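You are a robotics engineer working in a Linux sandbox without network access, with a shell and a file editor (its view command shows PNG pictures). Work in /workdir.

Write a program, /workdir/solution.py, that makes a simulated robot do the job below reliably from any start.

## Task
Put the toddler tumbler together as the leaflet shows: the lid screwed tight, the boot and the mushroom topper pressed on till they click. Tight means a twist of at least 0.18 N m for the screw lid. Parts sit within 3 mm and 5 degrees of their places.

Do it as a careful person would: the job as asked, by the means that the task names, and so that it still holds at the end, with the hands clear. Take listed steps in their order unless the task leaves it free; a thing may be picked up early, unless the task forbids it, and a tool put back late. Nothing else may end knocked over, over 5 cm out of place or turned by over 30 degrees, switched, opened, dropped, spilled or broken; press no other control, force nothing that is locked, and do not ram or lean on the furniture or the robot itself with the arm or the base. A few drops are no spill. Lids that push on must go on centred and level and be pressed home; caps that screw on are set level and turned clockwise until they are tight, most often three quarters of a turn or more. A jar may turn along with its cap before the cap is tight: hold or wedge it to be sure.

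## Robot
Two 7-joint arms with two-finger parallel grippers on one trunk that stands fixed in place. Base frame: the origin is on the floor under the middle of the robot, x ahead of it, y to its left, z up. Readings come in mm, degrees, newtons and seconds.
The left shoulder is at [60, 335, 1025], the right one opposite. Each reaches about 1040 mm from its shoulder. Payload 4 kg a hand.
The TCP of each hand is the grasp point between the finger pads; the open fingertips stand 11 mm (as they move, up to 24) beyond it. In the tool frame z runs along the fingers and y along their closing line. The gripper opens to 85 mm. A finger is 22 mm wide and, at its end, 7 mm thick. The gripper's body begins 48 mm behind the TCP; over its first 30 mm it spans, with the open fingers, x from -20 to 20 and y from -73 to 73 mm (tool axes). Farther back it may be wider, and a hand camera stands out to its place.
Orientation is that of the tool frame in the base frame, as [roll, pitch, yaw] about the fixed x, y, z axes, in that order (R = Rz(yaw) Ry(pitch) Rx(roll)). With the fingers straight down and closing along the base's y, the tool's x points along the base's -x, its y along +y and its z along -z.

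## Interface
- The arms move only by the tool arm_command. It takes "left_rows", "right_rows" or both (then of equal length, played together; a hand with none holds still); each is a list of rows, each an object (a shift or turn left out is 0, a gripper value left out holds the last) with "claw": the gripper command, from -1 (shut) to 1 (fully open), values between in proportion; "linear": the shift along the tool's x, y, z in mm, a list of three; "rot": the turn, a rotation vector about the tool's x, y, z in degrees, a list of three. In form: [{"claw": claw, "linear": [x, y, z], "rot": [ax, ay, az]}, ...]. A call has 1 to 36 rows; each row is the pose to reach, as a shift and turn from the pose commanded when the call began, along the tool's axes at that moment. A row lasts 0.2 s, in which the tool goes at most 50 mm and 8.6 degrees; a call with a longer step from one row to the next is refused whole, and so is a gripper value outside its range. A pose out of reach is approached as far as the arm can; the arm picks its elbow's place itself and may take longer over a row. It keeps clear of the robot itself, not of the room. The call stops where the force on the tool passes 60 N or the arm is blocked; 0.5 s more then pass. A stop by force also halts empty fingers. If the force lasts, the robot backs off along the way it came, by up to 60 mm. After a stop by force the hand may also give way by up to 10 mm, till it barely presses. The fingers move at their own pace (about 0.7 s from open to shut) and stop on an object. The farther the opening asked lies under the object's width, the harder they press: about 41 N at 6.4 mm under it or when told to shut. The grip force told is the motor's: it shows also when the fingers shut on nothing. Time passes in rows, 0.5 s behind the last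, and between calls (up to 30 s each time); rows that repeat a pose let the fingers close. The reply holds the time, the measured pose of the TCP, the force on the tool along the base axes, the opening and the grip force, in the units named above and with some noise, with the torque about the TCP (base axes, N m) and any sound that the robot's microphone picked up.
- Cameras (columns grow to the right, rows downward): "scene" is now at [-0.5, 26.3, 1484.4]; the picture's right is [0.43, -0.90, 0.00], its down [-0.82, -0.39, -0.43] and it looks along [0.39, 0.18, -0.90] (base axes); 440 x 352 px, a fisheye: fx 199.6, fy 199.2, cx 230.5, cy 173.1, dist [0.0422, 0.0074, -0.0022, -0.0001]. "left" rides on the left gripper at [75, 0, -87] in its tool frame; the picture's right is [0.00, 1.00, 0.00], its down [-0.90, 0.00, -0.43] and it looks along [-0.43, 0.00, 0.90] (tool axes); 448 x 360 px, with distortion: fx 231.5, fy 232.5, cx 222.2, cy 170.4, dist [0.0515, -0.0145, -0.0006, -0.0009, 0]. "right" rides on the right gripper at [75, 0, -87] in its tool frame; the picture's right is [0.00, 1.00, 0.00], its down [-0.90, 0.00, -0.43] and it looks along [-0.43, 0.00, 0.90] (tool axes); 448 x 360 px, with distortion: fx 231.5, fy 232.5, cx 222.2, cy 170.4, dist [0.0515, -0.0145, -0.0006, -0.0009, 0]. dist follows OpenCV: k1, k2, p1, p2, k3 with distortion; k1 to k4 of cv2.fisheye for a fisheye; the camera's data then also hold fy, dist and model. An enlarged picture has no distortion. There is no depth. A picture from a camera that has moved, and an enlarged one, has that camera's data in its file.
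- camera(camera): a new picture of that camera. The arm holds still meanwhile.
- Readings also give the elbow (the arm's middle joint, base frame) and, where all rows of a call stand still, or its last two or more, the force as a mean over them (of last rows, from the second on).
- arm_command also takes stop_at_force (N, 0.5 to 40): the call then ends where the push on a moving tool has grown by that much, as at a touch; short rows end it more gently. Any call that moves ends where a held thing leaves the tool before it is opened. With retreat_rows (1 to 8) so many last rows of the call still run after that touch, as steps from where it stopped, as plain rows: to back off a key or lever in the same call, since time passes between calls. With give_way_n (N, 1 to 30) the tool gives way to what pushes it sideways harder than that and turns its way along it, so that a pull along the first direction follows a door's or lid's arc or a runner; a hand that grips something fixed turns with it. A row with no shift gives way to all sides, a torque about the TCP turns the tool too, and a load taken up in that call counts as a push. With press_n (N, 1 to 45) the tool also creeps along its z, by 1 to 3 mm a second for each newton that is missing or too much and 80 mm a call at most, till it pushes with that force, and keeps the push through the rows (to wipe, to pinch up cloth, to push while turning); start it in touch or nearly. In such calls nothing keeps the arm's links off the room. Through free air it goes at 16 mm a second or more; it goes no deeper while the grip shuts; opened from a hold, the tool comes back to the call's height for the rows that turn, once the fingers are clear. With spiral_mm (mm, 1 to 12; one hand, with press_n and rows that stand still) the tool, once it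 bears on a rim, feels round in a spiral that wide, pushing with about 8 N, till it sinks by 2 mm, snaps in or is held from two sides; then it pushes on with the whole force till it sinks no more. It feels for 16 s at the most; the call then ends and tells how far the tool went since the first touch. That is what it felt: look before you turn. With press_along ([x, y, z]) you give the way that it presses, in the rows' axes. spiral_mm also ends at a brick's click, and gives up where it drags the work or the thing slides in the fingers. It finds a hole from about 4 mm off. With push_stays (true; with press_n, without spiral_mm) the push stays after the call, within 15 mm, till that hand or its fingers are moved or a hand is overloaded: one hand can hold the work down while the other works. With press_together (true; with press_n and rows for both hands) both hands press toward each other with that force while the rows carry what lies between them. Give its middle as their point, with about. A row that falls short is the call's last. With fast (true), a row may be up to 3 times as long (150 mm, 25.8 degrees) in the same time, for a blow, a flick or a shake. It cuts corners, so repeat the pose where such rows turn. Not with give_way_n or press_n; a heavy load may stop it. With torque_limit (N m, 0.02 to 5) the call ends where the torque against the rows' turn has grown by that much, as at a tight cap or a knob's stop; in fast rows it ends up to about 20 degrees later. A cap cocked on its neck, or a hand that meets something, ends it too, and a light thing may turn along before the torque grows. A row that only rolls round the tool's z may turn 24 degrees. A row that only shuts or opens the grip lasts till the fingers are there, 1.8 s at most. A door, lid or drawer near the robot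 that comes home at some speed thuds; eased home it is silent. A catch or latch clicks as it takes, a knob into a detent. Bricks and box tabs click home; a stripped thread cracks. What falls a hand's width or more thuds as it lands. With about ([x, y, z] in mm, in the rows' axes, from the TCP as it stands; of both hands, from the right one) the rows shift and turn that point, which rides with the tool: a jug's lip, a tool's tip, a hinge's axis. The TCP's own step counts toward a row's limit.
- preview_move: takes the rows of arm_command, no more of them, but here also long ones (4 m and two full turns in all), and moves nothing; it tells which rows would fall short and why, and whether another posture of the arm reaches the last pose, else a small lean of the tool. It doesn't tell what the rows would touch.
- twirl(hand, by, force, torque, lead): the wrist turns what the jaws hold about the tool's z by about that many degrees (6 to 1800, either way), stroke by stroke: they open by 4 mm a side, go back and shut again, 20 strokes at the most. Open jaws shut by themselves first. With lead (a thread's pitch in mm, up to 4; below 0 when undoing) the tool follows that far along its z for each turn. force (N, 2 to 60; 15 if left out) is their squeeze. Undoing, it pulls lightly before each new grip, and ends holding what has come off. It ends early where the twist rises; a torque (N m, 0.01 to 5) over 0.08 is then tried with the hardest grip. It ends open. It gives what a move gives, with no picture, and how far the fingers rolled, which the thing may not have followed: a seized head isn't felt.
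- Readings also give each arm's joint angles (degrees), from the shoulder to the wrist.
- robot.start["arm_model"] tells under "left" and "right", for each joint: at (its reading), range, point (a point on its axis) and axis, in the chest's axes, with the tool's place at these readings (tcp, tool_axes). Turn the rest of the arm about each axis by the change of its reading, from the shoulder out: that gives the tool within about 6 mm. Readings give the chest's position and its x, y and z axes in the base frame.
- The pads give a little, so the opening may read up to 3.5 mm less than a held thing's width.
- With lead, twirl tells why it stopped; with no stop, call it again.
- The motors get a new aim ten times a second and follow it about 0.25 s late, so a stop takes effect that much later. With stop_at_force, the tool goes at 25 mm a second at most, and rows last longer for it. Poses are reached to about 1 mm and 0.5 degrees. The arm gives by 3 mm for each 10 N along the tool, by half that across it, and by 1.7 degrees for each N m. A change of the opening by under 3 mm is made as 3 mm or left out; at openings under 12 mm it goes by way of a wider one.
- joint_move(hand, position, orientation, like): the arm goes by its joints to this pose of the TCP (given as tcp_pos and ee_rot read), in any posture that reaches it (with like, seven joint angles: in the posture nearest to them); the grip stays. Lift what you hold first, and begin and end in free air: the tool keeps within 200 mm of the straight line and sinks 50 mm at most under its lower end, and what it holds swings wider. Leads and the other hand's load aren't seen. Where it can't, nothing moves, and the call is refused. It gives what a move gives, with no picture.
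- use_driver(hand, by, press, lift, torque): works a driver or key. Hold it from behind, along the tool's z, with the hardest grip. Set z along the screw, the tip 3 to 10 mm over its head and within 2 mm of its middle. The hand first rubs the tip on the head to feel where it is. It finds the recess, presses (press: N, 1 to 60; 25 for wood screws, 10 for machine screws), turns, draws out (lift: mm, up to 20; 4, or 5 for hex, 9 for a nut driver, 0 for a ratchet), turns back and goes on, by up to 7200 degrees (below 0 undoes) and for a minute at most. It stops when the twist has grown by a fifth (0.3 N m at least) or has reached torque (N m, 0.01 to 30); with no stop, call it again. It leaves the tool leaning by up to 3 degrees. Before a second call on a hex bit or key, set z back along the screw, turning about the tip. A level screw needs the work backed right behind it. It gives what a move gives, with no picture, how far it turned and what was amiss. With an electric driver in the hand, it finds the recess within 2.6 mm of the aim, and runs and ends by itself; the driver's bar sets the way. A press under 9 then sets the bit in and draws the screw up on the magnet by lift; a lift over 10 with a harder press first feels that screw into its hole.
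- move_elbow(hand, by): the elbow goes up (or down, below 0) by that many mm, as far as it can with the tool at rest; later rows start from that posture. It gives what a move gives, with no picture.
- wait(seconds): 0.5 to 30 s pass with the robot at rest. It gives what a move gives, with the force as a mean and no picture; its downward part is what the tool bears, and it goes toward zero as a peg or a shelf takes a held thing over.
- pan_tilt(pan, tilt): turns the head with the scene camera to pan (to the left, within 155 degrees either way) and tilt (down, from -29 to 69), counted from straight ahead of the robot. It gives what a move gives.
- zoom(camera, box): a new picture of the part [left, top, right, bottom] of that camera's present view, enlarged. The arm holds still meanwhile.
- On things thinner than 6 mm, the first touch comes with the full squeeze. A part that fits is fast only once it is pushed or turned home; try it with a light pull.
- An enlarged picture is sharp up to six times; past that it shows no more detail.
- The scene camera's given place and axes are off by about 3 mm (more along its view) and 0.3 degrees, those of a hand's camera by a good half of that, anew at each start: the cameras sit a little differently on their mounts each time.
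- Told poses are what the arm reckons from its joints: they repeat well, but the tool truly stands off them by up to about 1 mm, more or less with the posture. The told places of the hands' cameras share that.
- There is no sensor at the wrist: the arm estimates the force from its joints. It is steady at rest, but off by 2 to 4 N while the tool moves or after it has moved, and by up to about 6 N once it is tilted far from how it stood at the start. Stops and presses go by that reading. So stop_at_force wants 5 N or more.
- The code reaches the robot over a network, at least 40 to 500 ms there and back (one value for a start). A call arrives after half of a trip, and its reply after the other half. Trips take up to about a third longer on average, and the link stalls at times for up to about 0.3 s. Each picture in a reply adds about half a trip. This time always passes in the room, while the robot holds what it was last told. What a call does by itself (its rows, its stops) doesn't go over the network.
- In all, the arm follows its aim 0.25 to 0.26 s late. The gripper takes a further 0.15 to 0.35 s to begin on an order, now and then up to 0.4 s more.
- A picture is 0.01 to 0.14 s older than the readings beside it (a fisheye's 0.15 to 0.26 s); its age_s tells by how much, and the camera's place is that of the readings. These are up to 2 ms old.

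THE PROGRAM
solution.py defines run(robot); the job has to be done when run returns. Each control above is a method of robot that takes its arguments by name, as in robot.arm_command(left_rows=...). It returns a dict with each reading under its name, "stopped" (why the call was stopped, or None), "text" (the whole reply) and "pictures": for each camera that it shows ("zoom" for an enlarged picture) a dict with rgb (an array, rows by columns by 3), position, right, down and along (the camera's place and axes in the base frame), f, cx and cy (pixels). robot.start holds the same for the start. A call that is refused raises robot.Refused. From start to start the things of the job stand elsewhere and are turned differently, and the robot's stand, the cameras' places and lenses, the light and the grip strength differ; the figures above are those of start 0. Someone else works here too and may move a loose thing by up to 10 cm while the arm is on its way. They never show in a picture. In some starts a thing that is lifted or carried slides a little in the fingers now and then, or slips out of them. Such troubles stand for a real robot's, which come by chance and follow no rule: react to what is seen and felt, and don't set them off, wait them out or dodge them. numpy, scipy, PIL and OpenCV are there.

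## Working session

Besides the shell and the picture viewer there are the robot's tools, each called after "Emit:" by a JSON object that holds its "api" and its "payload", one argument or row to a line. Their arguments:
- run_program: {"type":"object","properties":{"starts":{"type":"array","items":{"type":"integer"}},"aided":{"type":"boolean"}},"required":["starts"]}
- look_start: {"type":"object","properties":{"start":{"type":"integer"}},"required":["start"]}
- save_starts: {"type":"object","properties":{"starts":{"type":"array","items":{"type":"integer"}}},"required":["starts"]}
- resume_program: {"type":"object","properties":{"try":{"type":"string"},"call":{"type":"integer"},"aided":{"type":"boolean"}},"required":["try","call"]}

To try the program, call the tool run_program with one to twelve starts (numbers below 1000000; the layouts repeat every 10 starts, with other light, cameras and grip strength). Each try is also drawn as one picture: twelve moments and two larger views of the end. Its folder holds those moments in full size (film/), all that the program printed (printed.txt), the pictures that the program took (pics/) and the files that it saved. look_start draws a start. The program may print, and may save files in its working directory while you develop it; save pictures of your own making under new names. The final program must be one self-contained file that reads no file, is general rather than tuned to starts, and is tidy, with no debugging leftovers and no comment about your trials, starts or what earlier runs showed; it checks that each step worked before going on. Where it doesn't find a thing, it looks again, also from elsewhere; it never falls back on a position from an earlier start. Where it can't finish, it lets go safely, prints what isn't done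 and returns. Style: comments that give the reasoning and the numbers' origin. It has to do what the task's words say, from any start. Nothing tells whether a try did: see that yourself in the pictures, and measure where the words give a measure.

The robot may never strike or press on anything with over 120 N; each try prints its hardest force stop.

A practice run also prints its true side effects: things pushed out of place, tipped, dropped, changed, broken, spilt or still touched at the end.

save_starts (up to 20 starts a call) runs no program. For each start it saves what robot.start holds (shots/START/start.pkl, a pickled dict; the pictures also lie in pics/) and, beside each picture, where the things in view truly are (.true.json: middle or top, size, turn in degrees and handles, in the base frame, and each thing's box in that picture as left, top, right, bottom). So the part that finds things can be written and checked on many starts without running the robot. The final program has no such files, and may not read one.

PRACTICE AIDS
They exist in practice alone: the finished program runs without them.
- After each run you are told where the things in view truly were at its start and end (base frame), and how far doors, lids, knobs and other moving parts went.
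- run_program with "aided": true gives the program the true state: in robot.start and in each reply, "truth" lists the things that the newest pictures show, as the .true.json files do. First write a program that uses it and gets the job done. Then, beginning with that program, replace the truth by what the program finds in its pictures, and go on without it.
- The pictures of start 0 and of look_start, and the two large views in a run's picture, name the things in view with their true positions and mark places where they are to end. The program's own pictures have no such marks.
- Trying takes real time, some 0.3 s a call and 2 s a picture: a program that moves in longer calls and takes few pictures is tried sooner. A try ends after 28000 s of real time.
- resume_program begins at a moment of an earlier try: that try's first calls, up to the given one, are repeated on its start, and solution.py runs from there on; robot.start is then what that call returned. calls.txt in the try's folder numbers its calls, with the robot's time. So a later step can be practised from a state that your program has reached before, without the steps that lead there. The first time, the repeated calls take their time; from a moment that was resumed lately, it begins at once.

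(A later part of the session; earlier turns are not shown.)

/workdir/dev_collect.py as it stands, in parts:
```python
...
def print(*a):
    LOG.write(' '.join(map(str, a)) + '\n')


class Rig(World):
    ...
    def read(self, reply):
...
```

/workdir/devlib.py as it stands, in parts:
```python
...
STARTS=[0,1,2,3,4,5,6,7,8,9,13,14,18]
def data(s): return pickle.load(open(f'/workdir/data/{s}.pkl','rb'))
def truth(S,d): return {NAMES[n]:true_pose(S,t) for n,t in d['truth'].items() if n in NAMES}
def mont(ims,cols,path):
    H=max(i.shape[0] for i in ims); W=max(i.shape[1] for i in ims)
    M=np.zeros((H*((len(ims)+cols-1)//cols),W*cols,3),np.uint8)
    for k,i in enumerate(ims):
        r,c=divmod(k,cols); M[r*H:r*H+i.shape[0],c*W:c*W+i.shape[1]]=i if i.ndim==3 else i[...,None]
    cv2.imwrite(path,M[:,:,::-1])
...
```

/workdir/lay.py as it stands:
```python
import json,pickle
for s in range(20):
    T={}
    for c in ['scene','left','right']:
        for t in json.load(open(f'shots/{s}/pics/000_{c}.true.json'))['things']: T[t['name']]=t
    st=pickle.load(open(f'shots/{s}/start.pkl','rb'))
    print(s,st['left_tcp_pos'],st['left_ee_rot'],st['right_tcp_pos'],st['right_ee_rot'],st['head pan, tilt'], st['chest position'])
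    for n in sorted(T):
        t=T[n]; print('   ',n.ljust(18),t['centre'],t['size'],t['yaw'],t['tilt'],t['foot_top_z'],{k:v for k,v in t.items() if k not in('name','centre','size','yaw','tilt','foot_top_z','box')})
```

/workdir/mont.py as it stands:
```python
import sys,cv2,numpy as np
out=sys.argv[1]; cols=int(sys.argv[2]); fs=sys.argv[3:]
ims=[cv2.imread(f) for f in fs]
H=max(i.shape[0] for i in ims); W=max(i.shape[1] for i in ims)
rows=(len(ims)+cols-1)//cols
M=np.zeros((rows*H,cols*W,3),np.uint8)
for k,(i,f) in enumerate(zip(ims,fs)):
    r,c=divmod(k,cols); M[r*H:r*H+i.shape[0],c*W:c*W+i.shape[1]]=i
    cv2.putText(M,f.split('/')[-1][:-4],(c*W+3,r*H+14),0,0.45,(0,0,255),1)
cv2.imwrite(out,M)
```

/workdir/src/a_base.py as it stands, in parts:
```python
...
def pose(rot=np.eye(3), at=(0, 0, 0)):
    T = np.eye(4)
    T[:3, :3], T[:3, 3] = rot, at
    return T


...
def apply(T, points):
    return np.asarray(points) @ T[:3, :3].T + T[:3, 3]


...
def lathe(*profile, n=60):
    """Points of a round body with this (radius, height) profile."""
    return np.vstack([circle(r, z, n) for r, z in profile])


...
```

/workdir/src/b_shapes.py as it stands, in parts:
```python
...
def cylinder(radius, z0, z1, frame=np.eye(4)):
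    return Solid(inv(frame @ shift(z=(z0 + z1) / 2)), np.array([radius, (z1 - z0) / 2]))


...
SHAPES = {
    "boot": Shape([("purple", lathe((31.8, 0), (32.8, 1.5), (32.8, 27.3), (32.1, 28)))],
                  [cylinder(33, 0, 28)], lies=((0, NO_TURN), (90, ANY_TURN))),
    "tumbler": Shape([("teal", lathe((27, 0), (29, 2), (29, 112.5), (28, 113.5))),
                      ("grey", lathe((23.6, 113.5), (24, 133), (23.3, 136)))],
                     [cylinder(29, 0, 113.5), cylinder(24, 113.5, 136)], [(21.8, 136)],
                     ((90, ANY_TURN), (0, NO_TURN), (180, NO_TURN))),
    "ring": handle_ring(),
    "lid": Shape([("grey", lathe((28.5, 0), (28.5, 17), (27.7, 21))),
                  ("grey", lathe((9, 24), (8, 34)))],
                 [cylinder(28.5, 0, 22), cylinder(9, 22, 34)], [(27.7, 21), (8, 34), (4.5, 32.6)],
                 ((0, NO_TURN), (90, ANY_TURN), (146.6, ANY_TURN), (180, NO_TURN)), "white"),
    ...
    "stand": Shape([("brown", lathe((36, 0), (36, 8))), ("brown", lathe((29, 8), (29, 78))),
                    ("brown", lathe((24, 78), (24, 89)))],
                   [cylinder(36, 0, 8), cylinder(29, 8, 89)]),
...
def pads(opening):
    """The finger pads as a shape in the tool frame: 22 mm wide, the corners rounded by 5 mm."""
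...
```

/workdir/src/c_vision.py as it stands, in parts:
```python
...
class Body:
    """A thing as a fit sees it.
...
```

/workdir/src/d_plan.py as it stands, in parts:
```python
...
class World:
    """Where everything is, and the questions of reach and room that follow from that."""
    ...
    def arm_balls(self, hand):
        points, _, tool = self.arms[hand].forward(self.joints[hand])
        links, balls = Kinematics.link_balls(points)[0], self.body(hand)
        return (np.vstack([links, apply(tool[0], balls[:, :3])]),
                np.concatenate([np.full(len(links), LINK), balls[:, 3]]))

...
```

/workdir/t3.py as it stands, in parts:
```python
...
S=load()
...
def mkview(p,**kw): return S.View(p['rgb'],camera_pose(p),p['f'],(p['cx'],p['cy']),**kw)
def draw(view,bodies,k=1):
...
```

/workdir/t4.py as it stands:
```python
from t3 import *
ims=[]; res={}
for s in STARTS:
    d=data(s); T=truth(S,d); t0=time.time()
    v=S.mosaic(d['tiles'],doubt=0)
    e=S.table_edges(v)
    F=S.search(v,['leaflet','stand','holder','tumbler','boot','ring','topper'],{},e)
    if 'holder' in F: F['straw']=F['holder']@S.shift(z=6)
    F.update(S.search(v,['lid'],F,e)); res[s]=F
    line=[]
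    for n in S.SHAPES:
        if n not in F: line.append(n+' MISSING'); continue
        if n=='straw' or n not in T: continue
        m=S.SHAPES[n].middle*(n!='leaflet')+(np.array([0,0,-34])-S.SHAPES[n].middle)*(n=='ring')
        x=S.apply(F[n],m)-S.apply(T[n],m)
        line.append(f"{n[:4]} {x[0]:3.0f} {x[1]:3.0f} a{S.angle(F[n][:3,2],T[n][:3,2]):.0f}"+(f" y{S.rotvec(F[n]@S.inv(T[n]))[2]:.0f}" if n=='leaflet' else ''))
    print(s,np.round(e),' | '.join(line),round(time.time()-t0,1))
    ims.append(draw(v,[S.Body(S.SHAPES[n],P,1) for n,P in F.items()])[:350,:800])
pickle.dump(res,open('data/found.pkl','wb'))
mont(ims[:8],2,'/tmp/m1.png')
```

```bash
cd /workdir && python3 t4.py && python3 mont.py /tmp/m2.png 3 runs/012_start5/pics/180_zoom.png runs/012_start5/pics/188_zoom.png runs/012_start5/pics/192_zoom.png runs/012_start5/pics/200_zoom.png runs/012_start5/pics/205_zoom.png runs/012_start5/pics/191_right.png; python3 lay.py | head -120
```

```text
0 [ 452. -734.  574.] boot  -6   8 a0 | tumb  -7   6 a1 | ring  -5   7 a0 | lid  -6   7 a0 | topp  -7   8 a0 | hold  -5   8 a0 | stan  -5   6 a0 | leaf  -1   7 a0 y0 1.2
1 [ 455. -735.  574.] boot  -2   2 a0 | tumb  -3   3 a0 | ring  -3   3 a134 | lid  -2   2 a0 | topp  -1   2 a0 | hold  -1   2 a0 | stan  -4   2 a0 | leaf   4   2 a0 y1 1.1
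2 [ 491. -738.  526.] boot  -4   1 a0 | tumb  -5   1 a1 | ring  -5   2 a0 | lid  -3   1 a0 | topp  -4   1 a0 | hold  -3   1 a0 | stan  -6   1 a0 | leaf   1   3 a0 y0 1.1
3 [ 451. -698.  583.] boot   0   4 a0 | tumb  -2   4 a0 | ring  -1   4 a134 | lid  -1   5 a0 | topp  -0   4 a0 | hold   0   4 a0 | stan  -1   5 a0 | leaf   5   5 a0 y1 1.1
4 [ 489. -738.  484.] boot  -2   5 a0 | tumb  -1   4 a1 | ring   0   5 a1 | lid  -2   5 a0 | topp  -2   4 a0 | hold  -2   4 a0 | stan   0   5 a0 | leaf   4   3 a0 y0 1.2
5 [ 450. -703.  574.] boot   5  -4 a0 | tumb   5  -6 a1 | ring   6  -5 a0 | lid   5  -5 a0 | topp   5  -6 a0 | hold   4  -4 a0 | stan   7  -6 a0 | leaf  11  -4 a0 y-0 1.0
6 [ 451. -726.  582.] boot   3   1 a0 | tumb   2   2 a1 | ring   3   2 a134 | lid   4   1 a0 | topp   3   1 a0 | hold   3   1 a0 | stan   2   1 a0 | leaf   9   3 a0 y-0 1.1
7 [ 452. -727.  578.] boot   8  -2 a0 | tumb   7  -2 a1 | ring   9   0 a134 | lid   8  -2 a0 | topp  10  -1 a0 | hold   8  -2 a0 | stan  11  -0 a0 | leaf  15  -3 a0 y0 1.2
8 [ 451. -736.  573.] boot   4   0 a0 | tumb   2  -1 a0 | ring   3   0 a0 | lid   3  -0 a0 | topp   4   1 a0 | hold   4  -0 a0 | stan   3  -0 a0 | leaf   9  -0 a0 y1 1.1
9 [ 456. -732.  571.] boot  -2  -1 a0 | tumb  -4  -2 a0 | ring  -1  -0 a134 | lid  -3  -2 a0 | topp  -1  -1 a0 | hold  -3  -3 a0 | stan   0  -1 a0 | leaf   5  -4 a0 y-0 1.1
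13 [ 447. -715.  574.] boot   0   2 a0 | tumb   0   3 a1 | ring   2   3 a134 | lid   2   2 a0 | topp   1   2 a0 | hold   2   2 a0 | stan   2   4 a0 | leaf   8   3 a0 y0 1.4
14 [ 492. -737.  482.] boot   1   2 a0 | tumb   2   1 a1 | ring   3   4 a0 | lid   2   0 a0 | topp   3   2 a0 | hold   2   0 a0 | stan   3   3 a0 | leaf   9   2 a0 y0 1.1
18 [ 450. -711.  568.] boot   4  -1 a0 | tumb  -1  -1 a1 | ring  -0  -2 a0 | lid   2  -1 a0 | topp   1   1 a0 | hold   6  -2 a0 | stan  -1  -2 a0 | leaf   6  -0 a0 y1 1.5
0 [425.9, 173.3, 1065.5] [-180.0, 0.0, -180.0] [435.6, -147.1, 1109.5] [-179.9, 0.2, 179.9] [25.3, 64.4] [-0.0, -0.2, 1024.7]
    drinking straw     [634.0, -86.0, 840.0] [8.0, 8.0, 188.0] -112.0 0 [746.0, 934.0] {}
    handle ring        [707.0, 514.0, 757.0] [141.0, 62.0, 76.0] -19.0 67 [714.0, 800.0] {}
    mushroom topper    [763.0, 92.0, 753.0] [29.0, 29.0, 27.0] -12.0 0 [740.0, 767.0] {}
    screw lid          [658.0, 125.0, 757.0] [57.0, 57.0, 34.0] -112.0 0 [740.0, 774.0] {}
    silicone boot      [676.0, 23.0, 754.0] [66.0, 66.0, 28.0] 41.0 0 [740.0, 768.0] {}
    straw holder       [634.0, -86.0, 763.0] [60.0, 60.0, 46.0] -112.0 0 [740.0, 786.0] {}
    toddler tumbler    [669.0, 337.0, 769.0] [58.0, 58.0, 136.0] 132.0 90 [740.0, 798.0] {}
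    wooden stand       [636.0, 433.0, 784.0] [72.0, 72.0, 89.0] -61.0 0 [740.0, 829.0] {}
1 [456.2, 295.5, 1030.3] [180.0, 0.0, 179.9] [447.6, -103.0, 1083.9] [-180.0, 0.0, 180.0] [14.0, 25.2] [0.1, 0.1, 1024.8]
    drinking straw     [810.0, -143.0, 840.0] [8.0, 8.0, 188.0] -56.0 0 [746.0, 934.0] {}
    handle ring        [627.0, 337.0, 757.0] [141.0, 62.0, 76.0] -22.0 67 [714.0, 800.0] {}
    mushroom topper    [577.0, 36.0, 753.0] [29.0, 29.0, 27.0] -118.0 0 [740.0, 767.0] {}
    screw lid          [677.0, 58.0, 757.0] [57.0, 57.0, 34.0] -58.0 0 [740.0, 774.0] {}
    silicone boot      [569.0, 174.0, 754.0] [66.0, 66.0, 28.0] 10.0 0 [740.0, 768.0] {}
    toddler tumbler    [730.0, 199.0, 769.0] [58.0, 58.0, 136.0] -136.0 90 [740.0, 798.0] {}
    wooden stand       [690.0, 420.0, 784.0] [72.0, 72.0, 89.0] -90.0 0 [740.0, 829.0] {}
2 [449.1, 99.1, 1046.8] [180.0, 0.0, 179.9] [478.3, -257.8, 1059.4] [180.0, 0.0, 179.9] [21.7, 38.9] [-0.1, 0.0, 1024.8]
    drinking straw     [631.0, -103.0, 840.0] [8.0, 8.0, 188.0] -113.0 0 [746.0, 934.0] {}
    handle ring        [781.0, 54.0, 757.0] [141.0, 62.0, 76.0] 80.0 67 [714.0, 800.0] {}
    mushroom topper    [716.0, -107.0, 753.0] [29.0, 29.0, 27.0] 72.0 0 [740.0, 767.0] {}
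    screw lid          [714.0, -191.0, 757.0] [57.0, 57.0, 34.0] -82.0 0 [740.0, 774.0] {}
    silicone boot      [565.0, 39.0, 754.0] [66.0, 66.0, 28.0] 55.0 0 [740.0, 768.0] {}
    straw holder       [631.0, -103.0, 763.0] [60.0, 60.0, 46.0] -113.0 0 [740.0, 786.0] {}
    toddler tumbler    [692.0, 209.0, 769.0] [58.0, 58.0, 136.0] 174.0 90 [740.0, 798.0] {}
    wooden stand       [690.0, 370.0, 784.0] [72.0, 72.0, 89.0] -90.0 0 [740.0, 829.0] {}
3 [405.7, 216.1, 1093.4] [-180.0, 0.0, 180.0] [423.8, -180.0, 1083.8] [179.8, 0.0, 179.9] [3.6, 38.9] [0.2, 0.0, 1024.8]
    drinking straw     [602.0, -64.0, 840.0] [8.0, 8.0, 188.0] -53.0 0 [746.0, 934.0] {}
    handle ring        [764.0, 201.0, 757.0] [141.0, 62.0, 76.0] 91.0 67 [714.0, 800.0] {}
    mushroom topper    [695.0, 58.0, 753.0] [29.0, 29.0, 27.0] 120.0 0 [740.0, 767.0] {}
    screw lid          [806.0, 25.0, 757.0] [57.0, 57.0, 34.0] -90.0 0 [740.0, 774.0] {}
    silicone boot      [572.0, 46.0, 754.0] [66.0, 66.0, 28.0] -37.0 0 [740.0, 768.0] {}
    straw holder       [601.0, -64.0, 763.0] [60.0, 60.0, 46.0] -53.0 0 [740.0, 786.0] {}
    toddler tumbler    [680.0, 225.0, 769.0] [58.0, 58.0, 136.0] -87.0 90 [740.0, 798.0] {}
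4 [518.0, 163.0, 1025.6] [-180.0, 0.0, 180.0] [500.9, -210.9, 1018.5] [180.0, 0.0, 179.9] [19.2, 51.8] [-0.0, 0.0, 1024.8]
    drinking straw     [715.0, -118.0, 840.0] [8.0, 8.0, 188.0] -60.0 0 [746.0, 934.0] {}
    handle ring        [597.0, 313.0, 757.0] [141.0, 62.0, 76.0] 111.0 67 [714.0, 800.0] {}
    mushroom topper    [754.0, 27.0, 753.0] [29.0, 29.0, 27.0] 85.0 0 [740.0, 767.0] {}
    screw lid          [617.0, -146.0, 757.0] [57.0, 57.0, 34.0] -109.0 0 [740.0, 774.0] {}
    silicone boot      [643.0, 6.0, 754.0] [66.0, 66.0, 28.0] 7.0 0 [740.0, 768.0] {}
    straw holder       [715.0, -118.0, 763.0] [60.0, 60.0, 46.0] -60.0 0 [740.0, 786.0] {}
    toddler tumbler    [612.0, 161.0, 769.0] [58.0, 58.0, 136.0] -64.0 90 [740.0, 798.0] {}
    wooden stand       [586.0, 308.0, 784.0] [72.0, 72.0, 89.0] -117.0 0 [740.0, 829.0] {}
5 [429.4, 164.4, 1087.6] [-179.9, 0.0, 179.9] [488.5, -238.3, 1014.5] [-180.0, 0.1, 179.9] [-5.9, 48.5] [-0.1, 0.1, 1024.8]
    drinking straw     [700.0, -189.0, 840.0] [8.0, 8.0, 188.0] -83.0 0 [746.0, 934.0] {}
    handle ring        [555.0, 283.0, 757.0] [141.0, 62.0, 76.0] -146.0 67 [714.0, 800.0] {}
    mushroom topper    [750.0, 53.0, 753.0] [29.0, 29.0, 27.0] 45.0 0 [740.0, 767.0] {}
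    screw lid          [646.0, 60.0, 757.0] [57.0, 57.0, 34.0] 110.0 0 [740.0, 774.0] {}
    silicone boot      [593.0, -51.0, 754.0] [66.0, 66.0, 28.0] -89.0 0 [740.0, 768.0] {}
    straw holder       [700.0, -189.0, 763.0] [60.0, 60.0, 46.0] -83.0 0 [740.0, 786.0] {}
    toddler tumbler    [709.0, 286.0, 769.0] [58.0, 58.0, 136.0] 76.0 90 [740.0, 798.0] {}
6 [497.2, 219.8, 1002.4] [-180.0, 0.0, -180.0] [496.6, -220.1, 1036.5] [-180.0, 0.0, 180.0] [-15.5, 57.2] [-0.0, 0.0, 1024.8]
    drinking straw     [626.0, -154.0, 840.0] [8.0, 8.0, 188.0] -89.0 0 [746.0, 934.0] {}
    handle ring        [647.0, 340.0, 757.0] [141.0, 62.0, 76.0] -169.0 67 [714.0, 800.0] {}
    mushroom topper    [680.0, 222.0, 753.0] [29.0, 29.0, 27.0] -131.0 0 [740.0, 767.0] {}
    screw lid          [838.0, 174.0, 757.0] [57.0, 57.0, 34.0] 3.0 0 [740.0, 774.0] {}
    silicone boot      [600.0, 43.0, 754.0] [66.0, 66.0, 28.0] 97.0 0 [740.0, 768.0] {}
    straw holder       [626.0, -154.0, 763.0] [60.0, 60.0, 46.0] -89.0 0 [740.0, 786.0] {}
    toddler tumbler    [688.0, -57.0, 769.0] [58.0, 58.0, 136.0] 4.0 90 [740.0, 798.0] {}
    wooden stand       [597.0, 434.0, 784.0] [72.0, 72.0, 89.0] -113.0 0 [740.0, 829.0] {}
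7 [481.8, 250.5, 1046.6] [180.0, 0.0, 179.9] [498.8, -217.2, 1060.7] [179.9, 0.1, 179.9] [26.7, 35.9] [0.1, 0.1, 1024.7]
    drinking straw     [734.0, -103.0, 840.0] [8.0, 8.0, 188.0] -94.0 0 [746.0, 934.0] {}
    handle ring        [590.0, 311.0, 757.0] [141.0, 62.0, 76.0] -146.0 67 [714.0, 800.0] {}
    mushroom topper    [690.0, 158.0, 753.0] [29.0, 29.0, 27.0] -47.0 0 [740.0, 767.0] {}
    screw lid          [562.0, 109.0, 757.0] [57.0, 57.0, 34.0] 93.0 0 [740.0, 774.0] {}
    silicone boot      [606.0, 10.0, 754.0] [66.0, 66.0, 28.0] 113.0 0 [740.0, 768.0] {}
    straw holder       [734.0, -103.0, 763.0] [60.0, 60.0, 46.0] -94.0 0 [740.0, 786.0] {}
    toddler tumbler    [727.0, 29.0, 769.0] [58.0, 58.0, 136.0] -121.0 90 [740.0, 798.0] {}
    wooden stand       [690.0, 420.0, 784.0] [72.0, 72.0, 89.0] -90.0 0 [740.0, 829.0] {}
8 [315.0, 567.5, 1062.9] [-180.0, 0.0, 180.0] [510.0, -186.7, 1024.5] [-180.0, 0.1, 180.0] [19.8, 46.4] [-0.1, -0.1, 1024.7]
    drinking straw     [714.0, -169.0, 840.0] [8.0, 8.0, 188.0] -94.0 0 [746.0, 934.0] {}
    handle ring        [555.0, 270.0, 757.0] [141.0, 62.0, 76.0] -155.0 67 [714.0, 800.0] {}
    mushroom topper    [816.0, 201.0, 753.0] [29.0, 29.0, 27.0] 23.0 0 [740.0, 767.0] {}
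    screw lid          [709.0, 119.0, 757.0] [57.0, 57.0, 34.0] 141.0 0 [740.0, 774.0] {}
    silicone boot      [623.0, 10.0, 754.0] [66.0, 66.0, 28.0] 119.0 0 [740.0, 768.0] {}
    straw holder       [714.0, -169.0, 763.0] [60.0, 60.0, 46.0] -94.0 0 [740.0, 786.0] {}
    toddler tumbler    [745.0, 294.0, 769.0] [58.0, 58.0, 136.0] 15.0 90 [740.0, 798.0] {}
9 [431.4, 159.9, 1103.8] [-180.0, 0.0, -180.0] [463.6, -284.2, 1022.9] [179.9, 0.1, 179.9] [29.5, 43.2] [0.1, -0.2, 1024.6]
    drinking straw     [724.0, -126.0, 840.0] [8.0, 8.0, 188.0] -117.0 0 [746.0, 934.0] {}
    handle ring        [609.0, 245.0, 757.0] [141.0, 62.0, 76.0] 128.0 67 [714.0, 800.0] {}
    mushroom topper    [632.0, 125.0, 753.0] [29.0, 29.0, 27.0] 124.0 0 [740.0, 767.0] {}
    screw lid          [580.0, -160.0, 757.0] [57.0, 57.0, 34.0] -13.0 0 [740.0, 774.0] {}
    silicone boot      [624.0, 2.0, 754.0] [66.0, 66.0, 28.0] 113.0 0 [740.0, 768.0] {}
    straw holder       [724.0, -125.0, 763.0] [60.0, 60.0, 46.0] -117.0 0 [740.0, 786.0] {}
    toddler tumbler    [764.0, 0.0, 769.0] [58.0, 58.0, 136.0] -42.0 90 [740.0, 798.0] {}
10 [428.1, 167.6, 1088.8] [-180.0, 0.0, -180.0] [520.2, -159.5, 1038.8] [-180.0, 0.1, 179.7] [2.9, 54.9] [0.0, -0.2, 1024.7]
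    drinking straw     [634.0, -86.0, 840.0] [8.0, 8.0, 188.0] -112.0 0 [746.0, 934.0] {}
    handle ring        [708.0, 514.0, 757.0] [141.0, 62.0, 76.0] -19.0 67 [714.0, 800.0] {}
    mushroom topper    [763.0, 92.0, 753.0] [29.0, 29.0, 27.0] -12.0 0 [740.0, 767.0] {}
    screw lid          [658.0, 124.0, 757.0] [57.0, 57.0, 34.0] -112.0 0 [740.0, 774.0] {}
    silicone boot      [676.0, 23.0, 754.0] [66.0, 66.0, 28.0] 41.0 0 [740.0, 768.0] {}
    straw holder       [634.0, -86.0, 763.0] [60.0, 60.0, 46.0] -112.0 0 [740.0, 786.0] {}
    toddler tumbler    [669.0, 337.0, 769.0] [58.0, 58.0, 136.0] 132.0 90 [740.0, 798.0] {}
11 [488.7, 310.0, 1058.3] [-180.0, 0.1, 180.0] [500.6, -211.2, 1012.7] [180.0, 0.0, 180.0] [27.2, 39.8] [0.1, -0.0, 1024.7]
    drinking straw     [810.0, -143.0, 840.0] [8.0, 8.0, 188.0] -56.0 0 [746.0, 934.0] {}
    handle ring        [627.0, 337.0, 757.0] [141.0, 62.0, 76.0] -22.0 67 [714.0, 800.0] {}
    mushroom topper    [577.0, 36.0, 753.0] [29.0, 29.0, 27.0] -118.0 0 [740.0, 767.0] {}
    screw lid          [677.0, 58.0, 757.0] [57.0, 57.0, 34.0] -58.0 0 [740.0, 774.0] {}
    silicone boot      [569.0, 174.0, 754.0] [66.0, 66.0, 28.0] 10.0 0 [740.0, 768.0] {}
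    straw holder       [810.0, -143.0, 763.0] [60.0, 60.0, 46.0] -56.0 0 [740.0, 786.0] {}
    toddler tumbler    [730.0, 199.0, 769.0] [58.0, 58.0, 136.0] -136.0 90 [740.0, 798.0] {}
    wooden stand       [690.0, 420.0, 784.0] [72.0, 72.0, 89.0] -90.0 0 [740.0, 829.0] {}
12 [447.7, 103.7, 1109.8] [-180.0, -0.1, 179.9] [494.4, -225.2, 1007.9] [-180.0, 0.0, 179.9] [0.5, 28.5] [0.0, -0.1, 1024.7]
    drinking straw     [631.0, -103.0, 840.0] [8.0, 8.0, 188.0] -113.0 0 [746.0, 934.0] {}
    handle ring        [781.0, 54.0, 757.0] [141.0, 62.0, 76.0] 80.0 67 [714.0, 800.0] {}
    mushroom topper    [716.0, -107.0, 753.0] [29.0, 29.0, 27.0] 72.0 0 [740.0, 767.0] {}
    screw lid          [714.0, -191.0, 757.0] [57.0, 57.0, 34.0] -82.0 0 [740.0, 774.0] {}
    silicone boot      [565.0, 39.0, 754.0] [66.0, 66.0, 28.0] 55.0 0 [740.0, 768.0] {}
    straw holder       [631.0, -103.0, 763.0] [60.0, 60.0, 46.0] -113.0 0 [740.0, 786.0] {}
    toddler tumbler    [692.0, 209.0, 769.0] [58.0, 58.0, 136.0] 174.0 90 [740.0, 798.0] {}
13 [512.3, 179.3, 1006.5] [-180.0, 0.0, 179.9] [498.3, -217.9, 1019.7] [-180.0, 0.1, 179.9] [4.4, 46.8] [-0.0, 0.0, 1025.0]
    drinking straw     [602.0, -64.0, 840.0] [8.0, 8.0, 188.0] -53.0 0 [746.0, 934.0] {}
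    handle ring        [764.0, 200.0, 757.0] [141.0, 62.0, 76.0] 91.0 67 [714.0, 800.0] {}
    mushroom topper    [695.0, 58.0, 753.0] [29.0, 29.0, 27.0] 120.0 0 [740.0, 767.0] {}
    screw lid          [806.0, 25.0, 757.0] [57.0, 57.0, 34.0] -90.0 0 [740.0, 774.0] {}
    silicone boot      [573.0, 46.0, 754.0] [66.0, 66.0, 28.0] -37.0 0 [740.0, 768.0] {}
    straw holder       [601.0, -64.0, 763.0] [60.0, 60.0, 46.0] -53.0 0 [740.0, 786.0] {}
    toddler tumbler    [680.0, 225.0, 769.0] [58.0, 58.0, 136.0] -87.0 90 [740.0, 798.0] {}
    wooden stand       [690.0, 420.0, 784.0] [72.0, 72.0, 89.0] -90.0 0 [740.0, 829.0] {}
14 [430.2, 162.0, 1102.0] [-180.0, 0.0, 179.9] [494.0, -226.9, 1048.1] [-180.0, 0.1, 179.9] [16.3, 51.0] [0.1, 0.0, 1025.0]
```

View /tmp/m1.png

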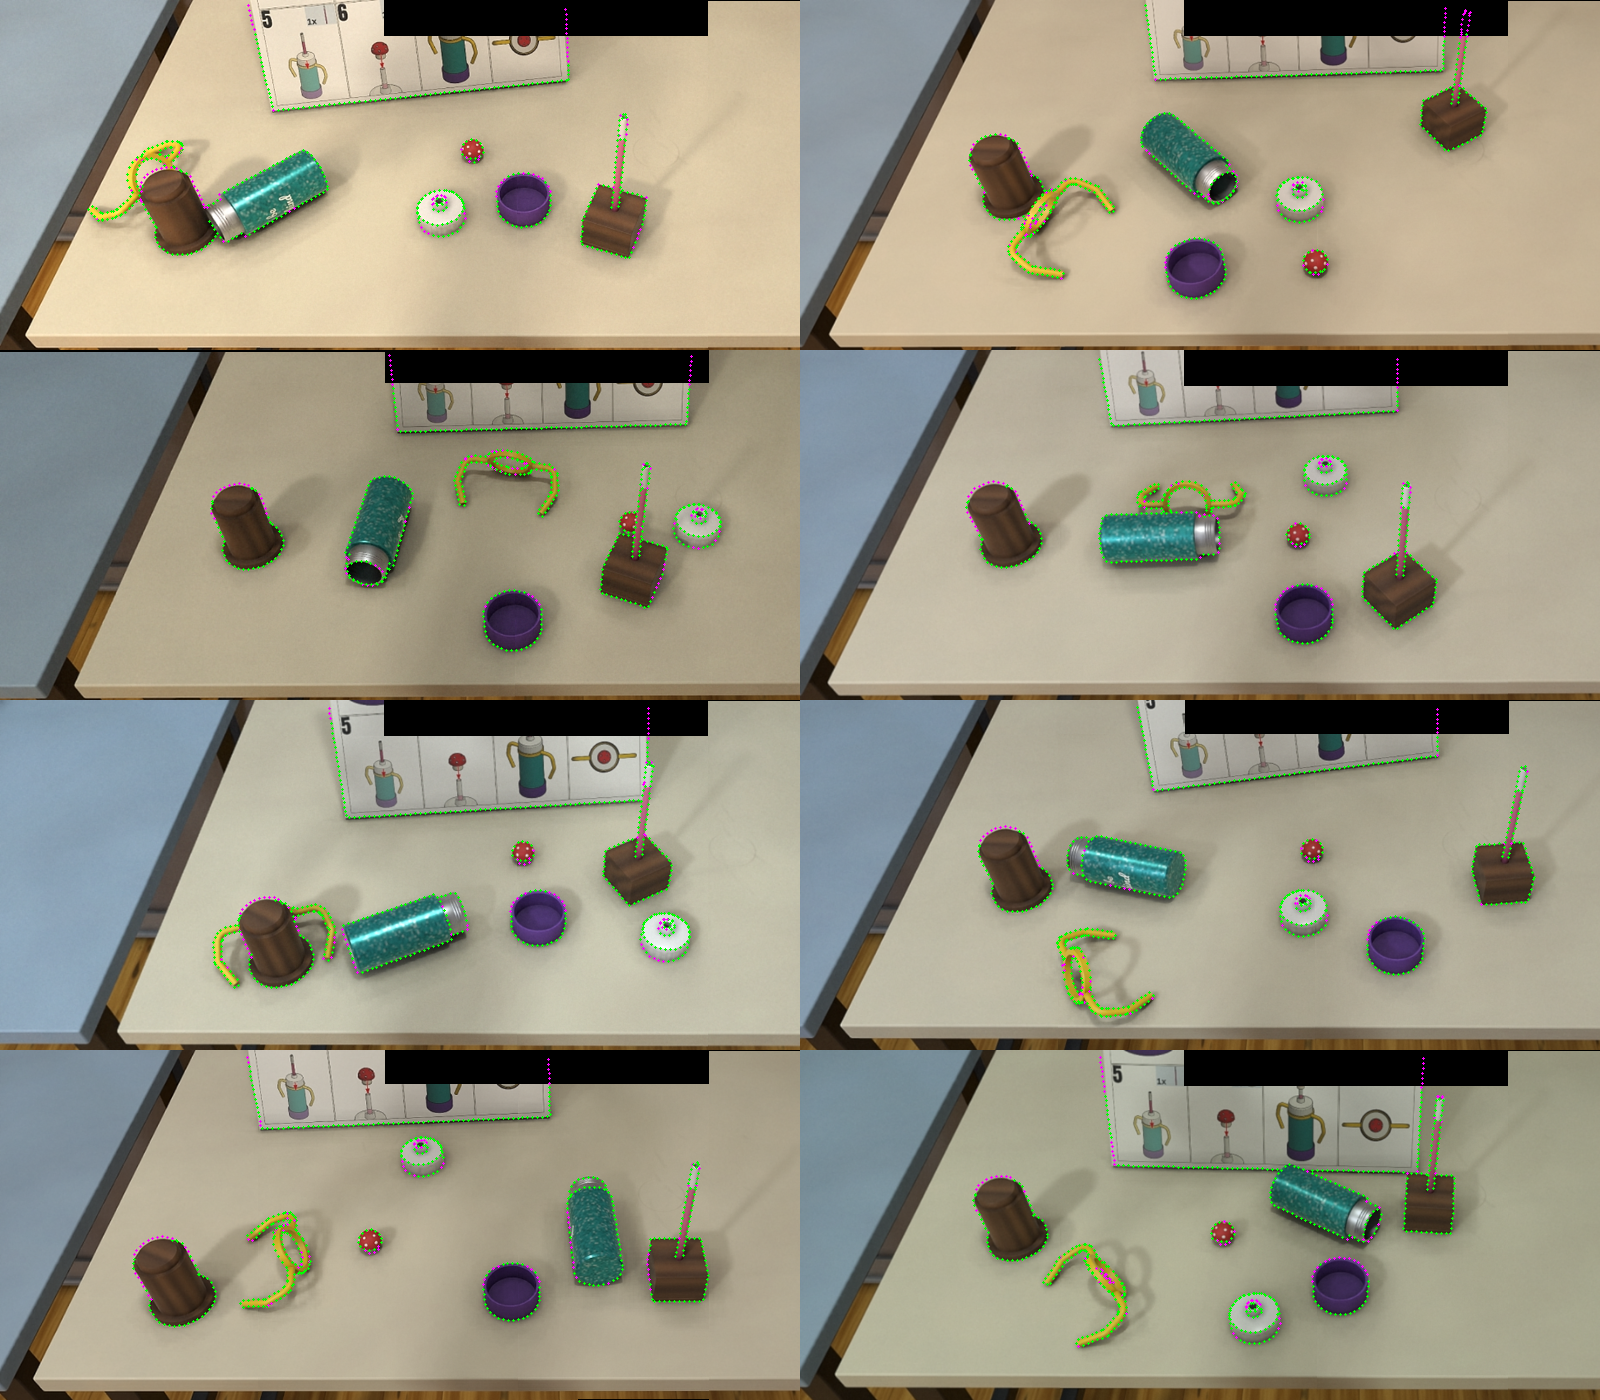

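View /tmp/m2.png

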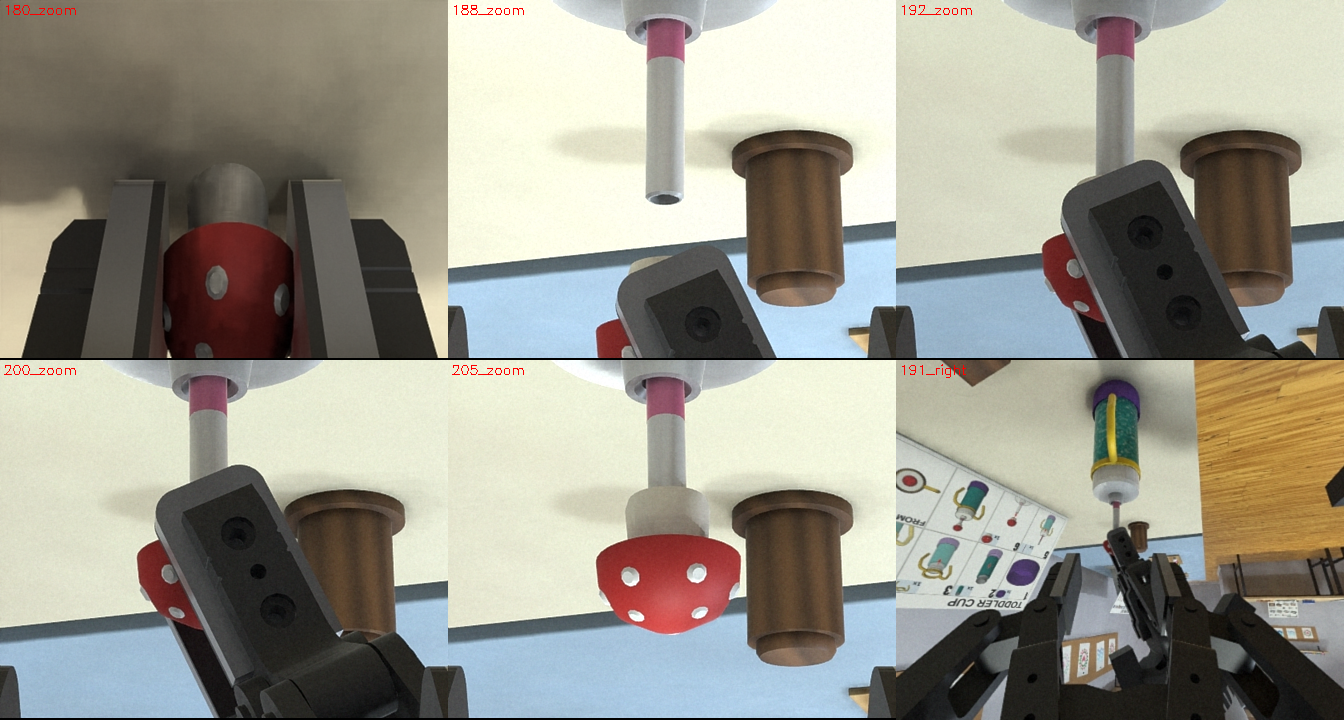

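```bash
cd /workdir && ls runs/002_start1/pics runs/003_start1/pics runs/004_start1/pics | head -60; cat runs/012_start5/printed.txt | tail -30 | cut -c1-400
```

```text
runs/002_start1/pics:
000_left.json
000_left.png
000_right.json
000_right.png
000_scene.json
000_scene.png

runs/003_start1/pics:
000_left.json
000_left.png
000_right.json
000_right.png
000_scene.json
000_scene.png
002_scene.json
002_scene.png
003_zoom.json
003_zoom.png

runs/004_start1/pics:
000_left.json
000_left.png
000_right.json
000_right.png
000_scene.json
000_scene.png
003_right.json
003_right.png
004_zoom.json
004_zoom.png
005_zoom.json
005_zoom.png
006_zoom.json
006_zoom.png
007_zoom.json
007_zoom.png
009_zoom.json
009_zoom.png
012_right.json
012_right.png
013_zoom.json
013_zoom.png
016_right.json
016_right.png
017_zoom.json
017_zoom.png
019_right.json
019_right.png
020_zoom.json
020_zoom.png
023_right.json
023_right.png
024_zoom.json
024_zoom.png
026_right.json
026_right.png
027_zoom.json
027_zoom.png
030_right.json
   planned [ -10.3   36.3  -49.7   83.1 -142.6  -49.9  -21.4]
 t 301.0 left [744.1, 55.7, 767.7] [179.7, 25.0, 155.0] F [-3.5, 0.3, 3.0] T [-0.11, -0.28, -0.15] op 17.8 48.9 J [5.1, 64.5, -35.8, 68.6, -127.0, -35.7, -30.2] stop 
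   TRUE mushroom topper {'centre': [750.0, 53.0, 753.0], 'yaw': 45.0, 'tilt': 0, 'foot_top_z': [740.0, 767.0]}
 t 304.9 left [587.8, -48.2, 978.6] [179.6, 25.0, 154.7] F [-1.4, -0.2, -0.6] T [0.03, -0.21, 0.02] op 24.8 49.7 J [14.9, 40.1, -43.3, 77.8, -134.7, -53.3, -42.5] stop 
   TRUE mushroom topper {'centre': [592.0, -52.0, 965.0], 'yaw': 45.0, 'tilt': 0, 'foot_top_z': [952.0, 978.0]}
   TRUE drinking straw {'centre': [595.0, -51.0, 843.0], 'yaw': -69.0, 'tilt': 0, 'foot_top_z': [749.0, 937.0]}
   planned [140.4 -26.9 137.5 103.9 145.5 -46.2  94.9]
 t 313.2 left [587.6, -49.6, 962.5] [179.9, 25.0, 155.1] F [-3.7, 1.7, -0.6] T [-0.32, -0.71, 0.03] op 28.3 48.9 J [15.3, 41.0, -42.5, 79.3, -133.6, -51.1, -44.3] stop stopped in row 11 (left hand): the force on the tool changed by as muc
   TRUE mushroom topper {'centre': [593.0, -52.0, 949.0], 'yaw': 46.0, 'tilt': 0, 'foot_top_z': [935.0, 962.0]}
   TRUE drinking straw {'centre': [594.0, -51.0, 843.0], 'yaw': -69.0, 'tilt': 0, 'foot_top_z': [749.0, 937.0]}
press8 t 315.3 left [587.5, -49.9, 953.4] [179.8, 25.4, 155.1] F [-4.6, 3.1, 7.1] T [-0.55, -0.69, 0.0] op 28.3 48.9 J [15.6, 41.2, -41.7, 80.6, -132.6, -49.3, -45.7] stop 
   TRUE mushroom topper {'centre': [593.0, -53.0, 940.0], 'yaw': 46.0, 'tilt': 1, 'foot_top_z': [926.0, 953.0]}
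   TRUE drinking straw {'centre': [597.0, -49.0, 843.0], 'yaw': -68.0, 'tilt': 3, 'foot_top_z': [749.0, 937.0]}
press14 t 317.3 left [588.5, -50.7, 952.8] [179.8, 26.0, 155.0] F [-5.1, 2.2, 13.5] T [-0.47, -0.7, 0.02] op 28.3 48.4 J [15.7, 41.1, -41.4, 81.1, -132.1, -48.5, -46.2] stop 
   TRUE mushroom topper {'centre': [595.0, -53.0, 939.0], 'yaw': 46.0, 'tilt': 1, 'foot_top_z': [926.0, 953.0]}
   TRUE drinking straw {'centre': [598.0, -50.0, 843.0], 'yaw': -68.0, 'tilt': 3, 'foot_top_z': [749.0, 937.0]}
press20 t 319.2 left [588.7, -50.8, 951.9] [179.6, 26.2, 155.0] F [-4.5, 3.0, 19.9] T [-0.25, -0.43, -0.01] op 28.3 48.8 J [16.0, 41.1, -41.1, 81.3, -131.6, -48.2, -46.7] stop 
    >> ['heard: snap']
   TRUE mushroom topper {'centre': [595.0, -54.0, 938.0], 'yaw': 46.0, 'tilt': 1, 'foot_top_z': [925.0, 952.0]}
   TRUE drinking straw {'centre': [598.0, -50.0, 843.0], 'yaw': -68.0, 'tilt': 3, 'foot_top_z': [749.0, 937.0]}
   TRUE mushroom topper {'centre': [593.0, -52.0, 939.0], 'yaw': 45.0, 'tilt': 2, 'foot_top_z': [925.0, 953.0]}
   TRUE drinking straw {'centre': [596.0, -50.0, 843.0], 'yaw': -68.0, 'tilt': 2, 'foot_top_z': [749.0, 938.0]}
```

```bash
cd /workdir && python3 mont.py /tmp/m2.png 2 runs/004_start1/pics/004_zoom.png runs/004_start1/pics/005_zoom.png runs/004_start1/pics/006_zoom.png runs/004_start1/pics/007_zoom.png
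```

```text
(no output)
```

View /tmp/m2.png

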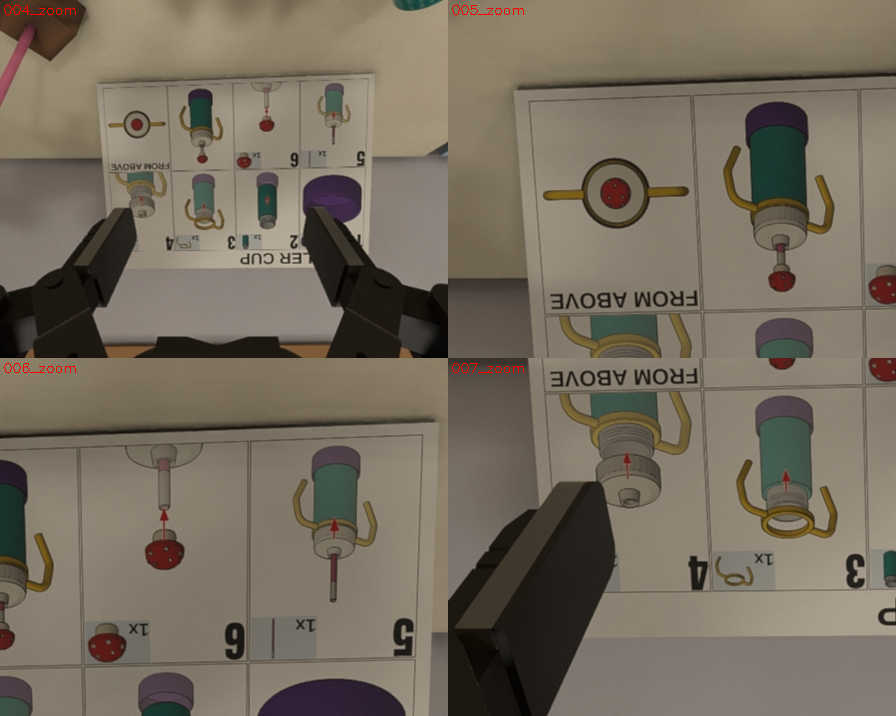

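```bash
cd /workdir && python3 - <<'E'
import re
p='src/b_shapes.py'; s=open(p).read()
s=s.replace('''lathe((31.8, 0), (32.8, 1.5), (32.8, 27.3), (32.1, 28))''','''lathe((31.7, 0), (32.6, 1.5), (32.6, 26.9), (32.0, 27.5))''')
s=s.replace('''lathe((27, 0), (29, 2), (29, 112.5), (28, 113.5))),
                      ("grey", lathe((23.6, 113.5), (24, 133), (23.3, 136)))],
                     [cylinder(29, 0, 113.5), cylinder(24, 113.5, 136)], [(21.8, 136)],''','''lathe((27, 0), (28.8, 2), (28.8, 111), (27.5, 112.5))),
                      ("grey", lathe((23.6, 112.5), (24, 133), (23.3, 136)))],
                     [cylinder(29, 0, 113.5), cylinder(24, 113.5, 136)], [(20.4, 136)],''')
s=s.replace('''lathe((28.5, 0), (28.5, 17), (27.7, 21))),
                  ("grey", lathe((9, 24), (8, 34)))],
                 [cylinder(28.5, 0, 22), cylinder(9, 22, 34)], [(27.7, 21), (8, 34), (4.5, 32.6)],''','''lathe((28.5, 0), (28.5, 17), (27.7, 20.5))),
                  ("grey", lathe((9, 24), (8, 33.6)))],
                 [cylinder(28.5, 0, 22), cylinder(9, 22, 34)], [(27.7, 20.5), (8, 33.6), (4.5, 32)],''')
s=s.replace('''lathe((24, 78), (24, 89))''','''lathe((24, 78), (23, 88))''')
open(p,'w').write(s)
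E
cat > t7.py <<'E'
from t3 import *
ims=[]; E=[]
for s in STARTS:
    d=data(s); T=truth(S,d); w=S.World(d['start']); line=[]; corr={}
    for h in S.HANDS:
        p,tool,op=d['pads'][h]
        v=mkview(p,frames={h:tool},doubt=0)
        b=S.Body(S.pads(op),np.eye(4),(2,2,2,0,0,0),h)
        S.fit([v],[b]); corr[h]=b.pose
        line.append(f"{h[0]} {b.pose[:3,3]} s{b.seen[0][1]:.2f}")
        ims.append(draw(v,[b],1))
    for n,h,p,tool,op,jo,tr in d['close']:
        w.joints,w.opening=jo,op
        balls=[np.concatenate(a) for a in zip(*[w.arm_balls(x) for x in S.HANDS])]
        es=[]
        for c in (np.eye(4),corr[h]):
            v=mkview(p,balls=balls,doubt=0); v.camera=tool[h]@S.inv(c)@S.inv(tool[h])@v.camera
            b=S.Body(S.SHAPES[n],T[n],(3,3,.1,.1,.1,6 if n in('ring','tumbler') else 0))
            S.fit([v],[b]+[S.Body(S.SHAPES[m],Q) for m,Q in T.items() if m!=n])
            es.append((S.apply(b.pose,b.shape.middle)-S.apply(T[n],b.shape.middle))@tool[h][:3,:3])
        E.append(np.concatenate(es))
    print(s,' | '.join(line))
E=np.array(E); print(E.mean(0),E.std(0),np.abs(E).max(0))
mont(ims[:6],3,'/tmp/m1.png')
E
python3 t7.py
```

```text
0 l [-0.71 -0.07  1.57] s0.66 | r [-0.61 -0.16 -0.89] s0.61
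1 l [-0.58  0.95  2.46] s0.60 | r [-0.79 -1.59 -0.78] s0.61
2 l [ 0.59 -0.23 -0.07] s0.72 | r [-2.13 -0.9   2.34] s0.69
3 l [-0.14  0.    2.67] s0.62 | r [-0.44  0.5   1.05] s0.65
4 l [2.92 0.34 0.35] s0.60 | r [-0.33 -0.32  1.02] s0.68
5 l [-1.03  0.19  0.96] s0.60 | r [-0.61 -0.48  1.7 ] s0.72
6 l [-1.56  1.19  1.36] s0.62 | r [-1.97  1.17  3.16] s0.65
7 l [-0.69 -1.23  2.6 ] s0.54 | r [-1.01  0.17  0.95] s0.66
8 l [ 0.48 -0.81 -0.53] s0.64 | r [0.2  1.39 3.46] s0.63
9 l [-0.81  0.93  0.14] s0.64 | r [-2.22 -1.18  2.91] s0.69
13 l [ 2.2  -0.33  1.21] s0.57 | r [-1.77  0.37  0.16] s0.62
14 l [-0.36  1.81  1.81] s0.60 | r [-0.39 -0.06  2.44] s0.71
18 l [ 0.65  0.59 -0.14] s0.65 | r [-2.53  0.06  1.17] s0.66
[ 0.68  0.01 -0.09  0.5  -0.05 -0.11] [1.9  1.38 0.5  1.37 1.05 0.38] [8.   6.18 2.79 6.73 5.27 2.35]
```

View /tmp/m1.png

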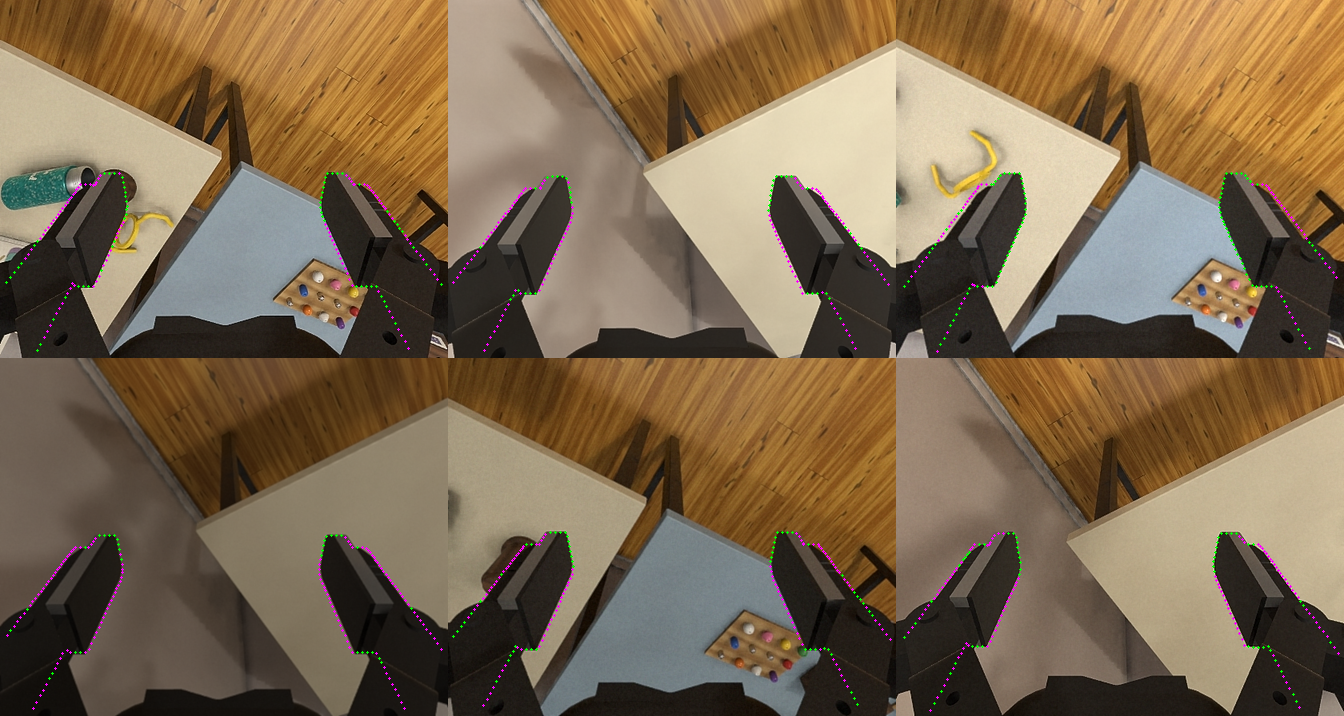

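```bash
cd /workdir && cat >> t7.py <<'E'
names=[c[0] for s in STARTS for c in data(s)['close']]
for n in set(names):
    e=E[np.array(names)==n]; print(n,e.mean(0),e.std(0))
d=data(2); h='right'; p,tool,op=d['pads'][h]
v=mkview(p,frames={h:tool},doubt=0); b=S.Body(S.pads(op),np.eye(4),(2,2,2,0,0,0),h); S.fit([v],[b])
v2=mkview(p); im=draw(v,[b],4)
mont([im[620:1300,0:640],im[620:1300,1150:1790]],2,'/tmp/m1.png'); print(op,p['f'])
E
python3 t7.py | tail -7
```

```text
lid [-0.19 -0.02  0.11 -0.09  0.03  0.  ] [1.01 0.93 0.28 0.6  0.53 0.17]
ring [ 1.65 -0.24 -0.41  1.37 -0.35 -0.35] [3.03 2.37 0.89 2.67 2.06 0.76]
boot [ 0.38  0.06  0.01  0.18 -0.01  0.  ] [1.55 0.77 0.02 0.71 0.46 0.01]
topper [ 0.02  0.23  0.03 -0.26  0.22  0.07] [0.94 1.16 0.2  0.56 0.85 0.15]
tumbler [ 1.45  0.31 -0.01  0.95  0.07 -0.08] [1.46 1.18 0.1  0.56 0.7  0.2 ]
straw [ 0.78 -0.31 -0.27  0.82 -0.23 -0.29] [1.78 1.15 0.62 0.72 0.7  0.25]
85.2 285.4
```

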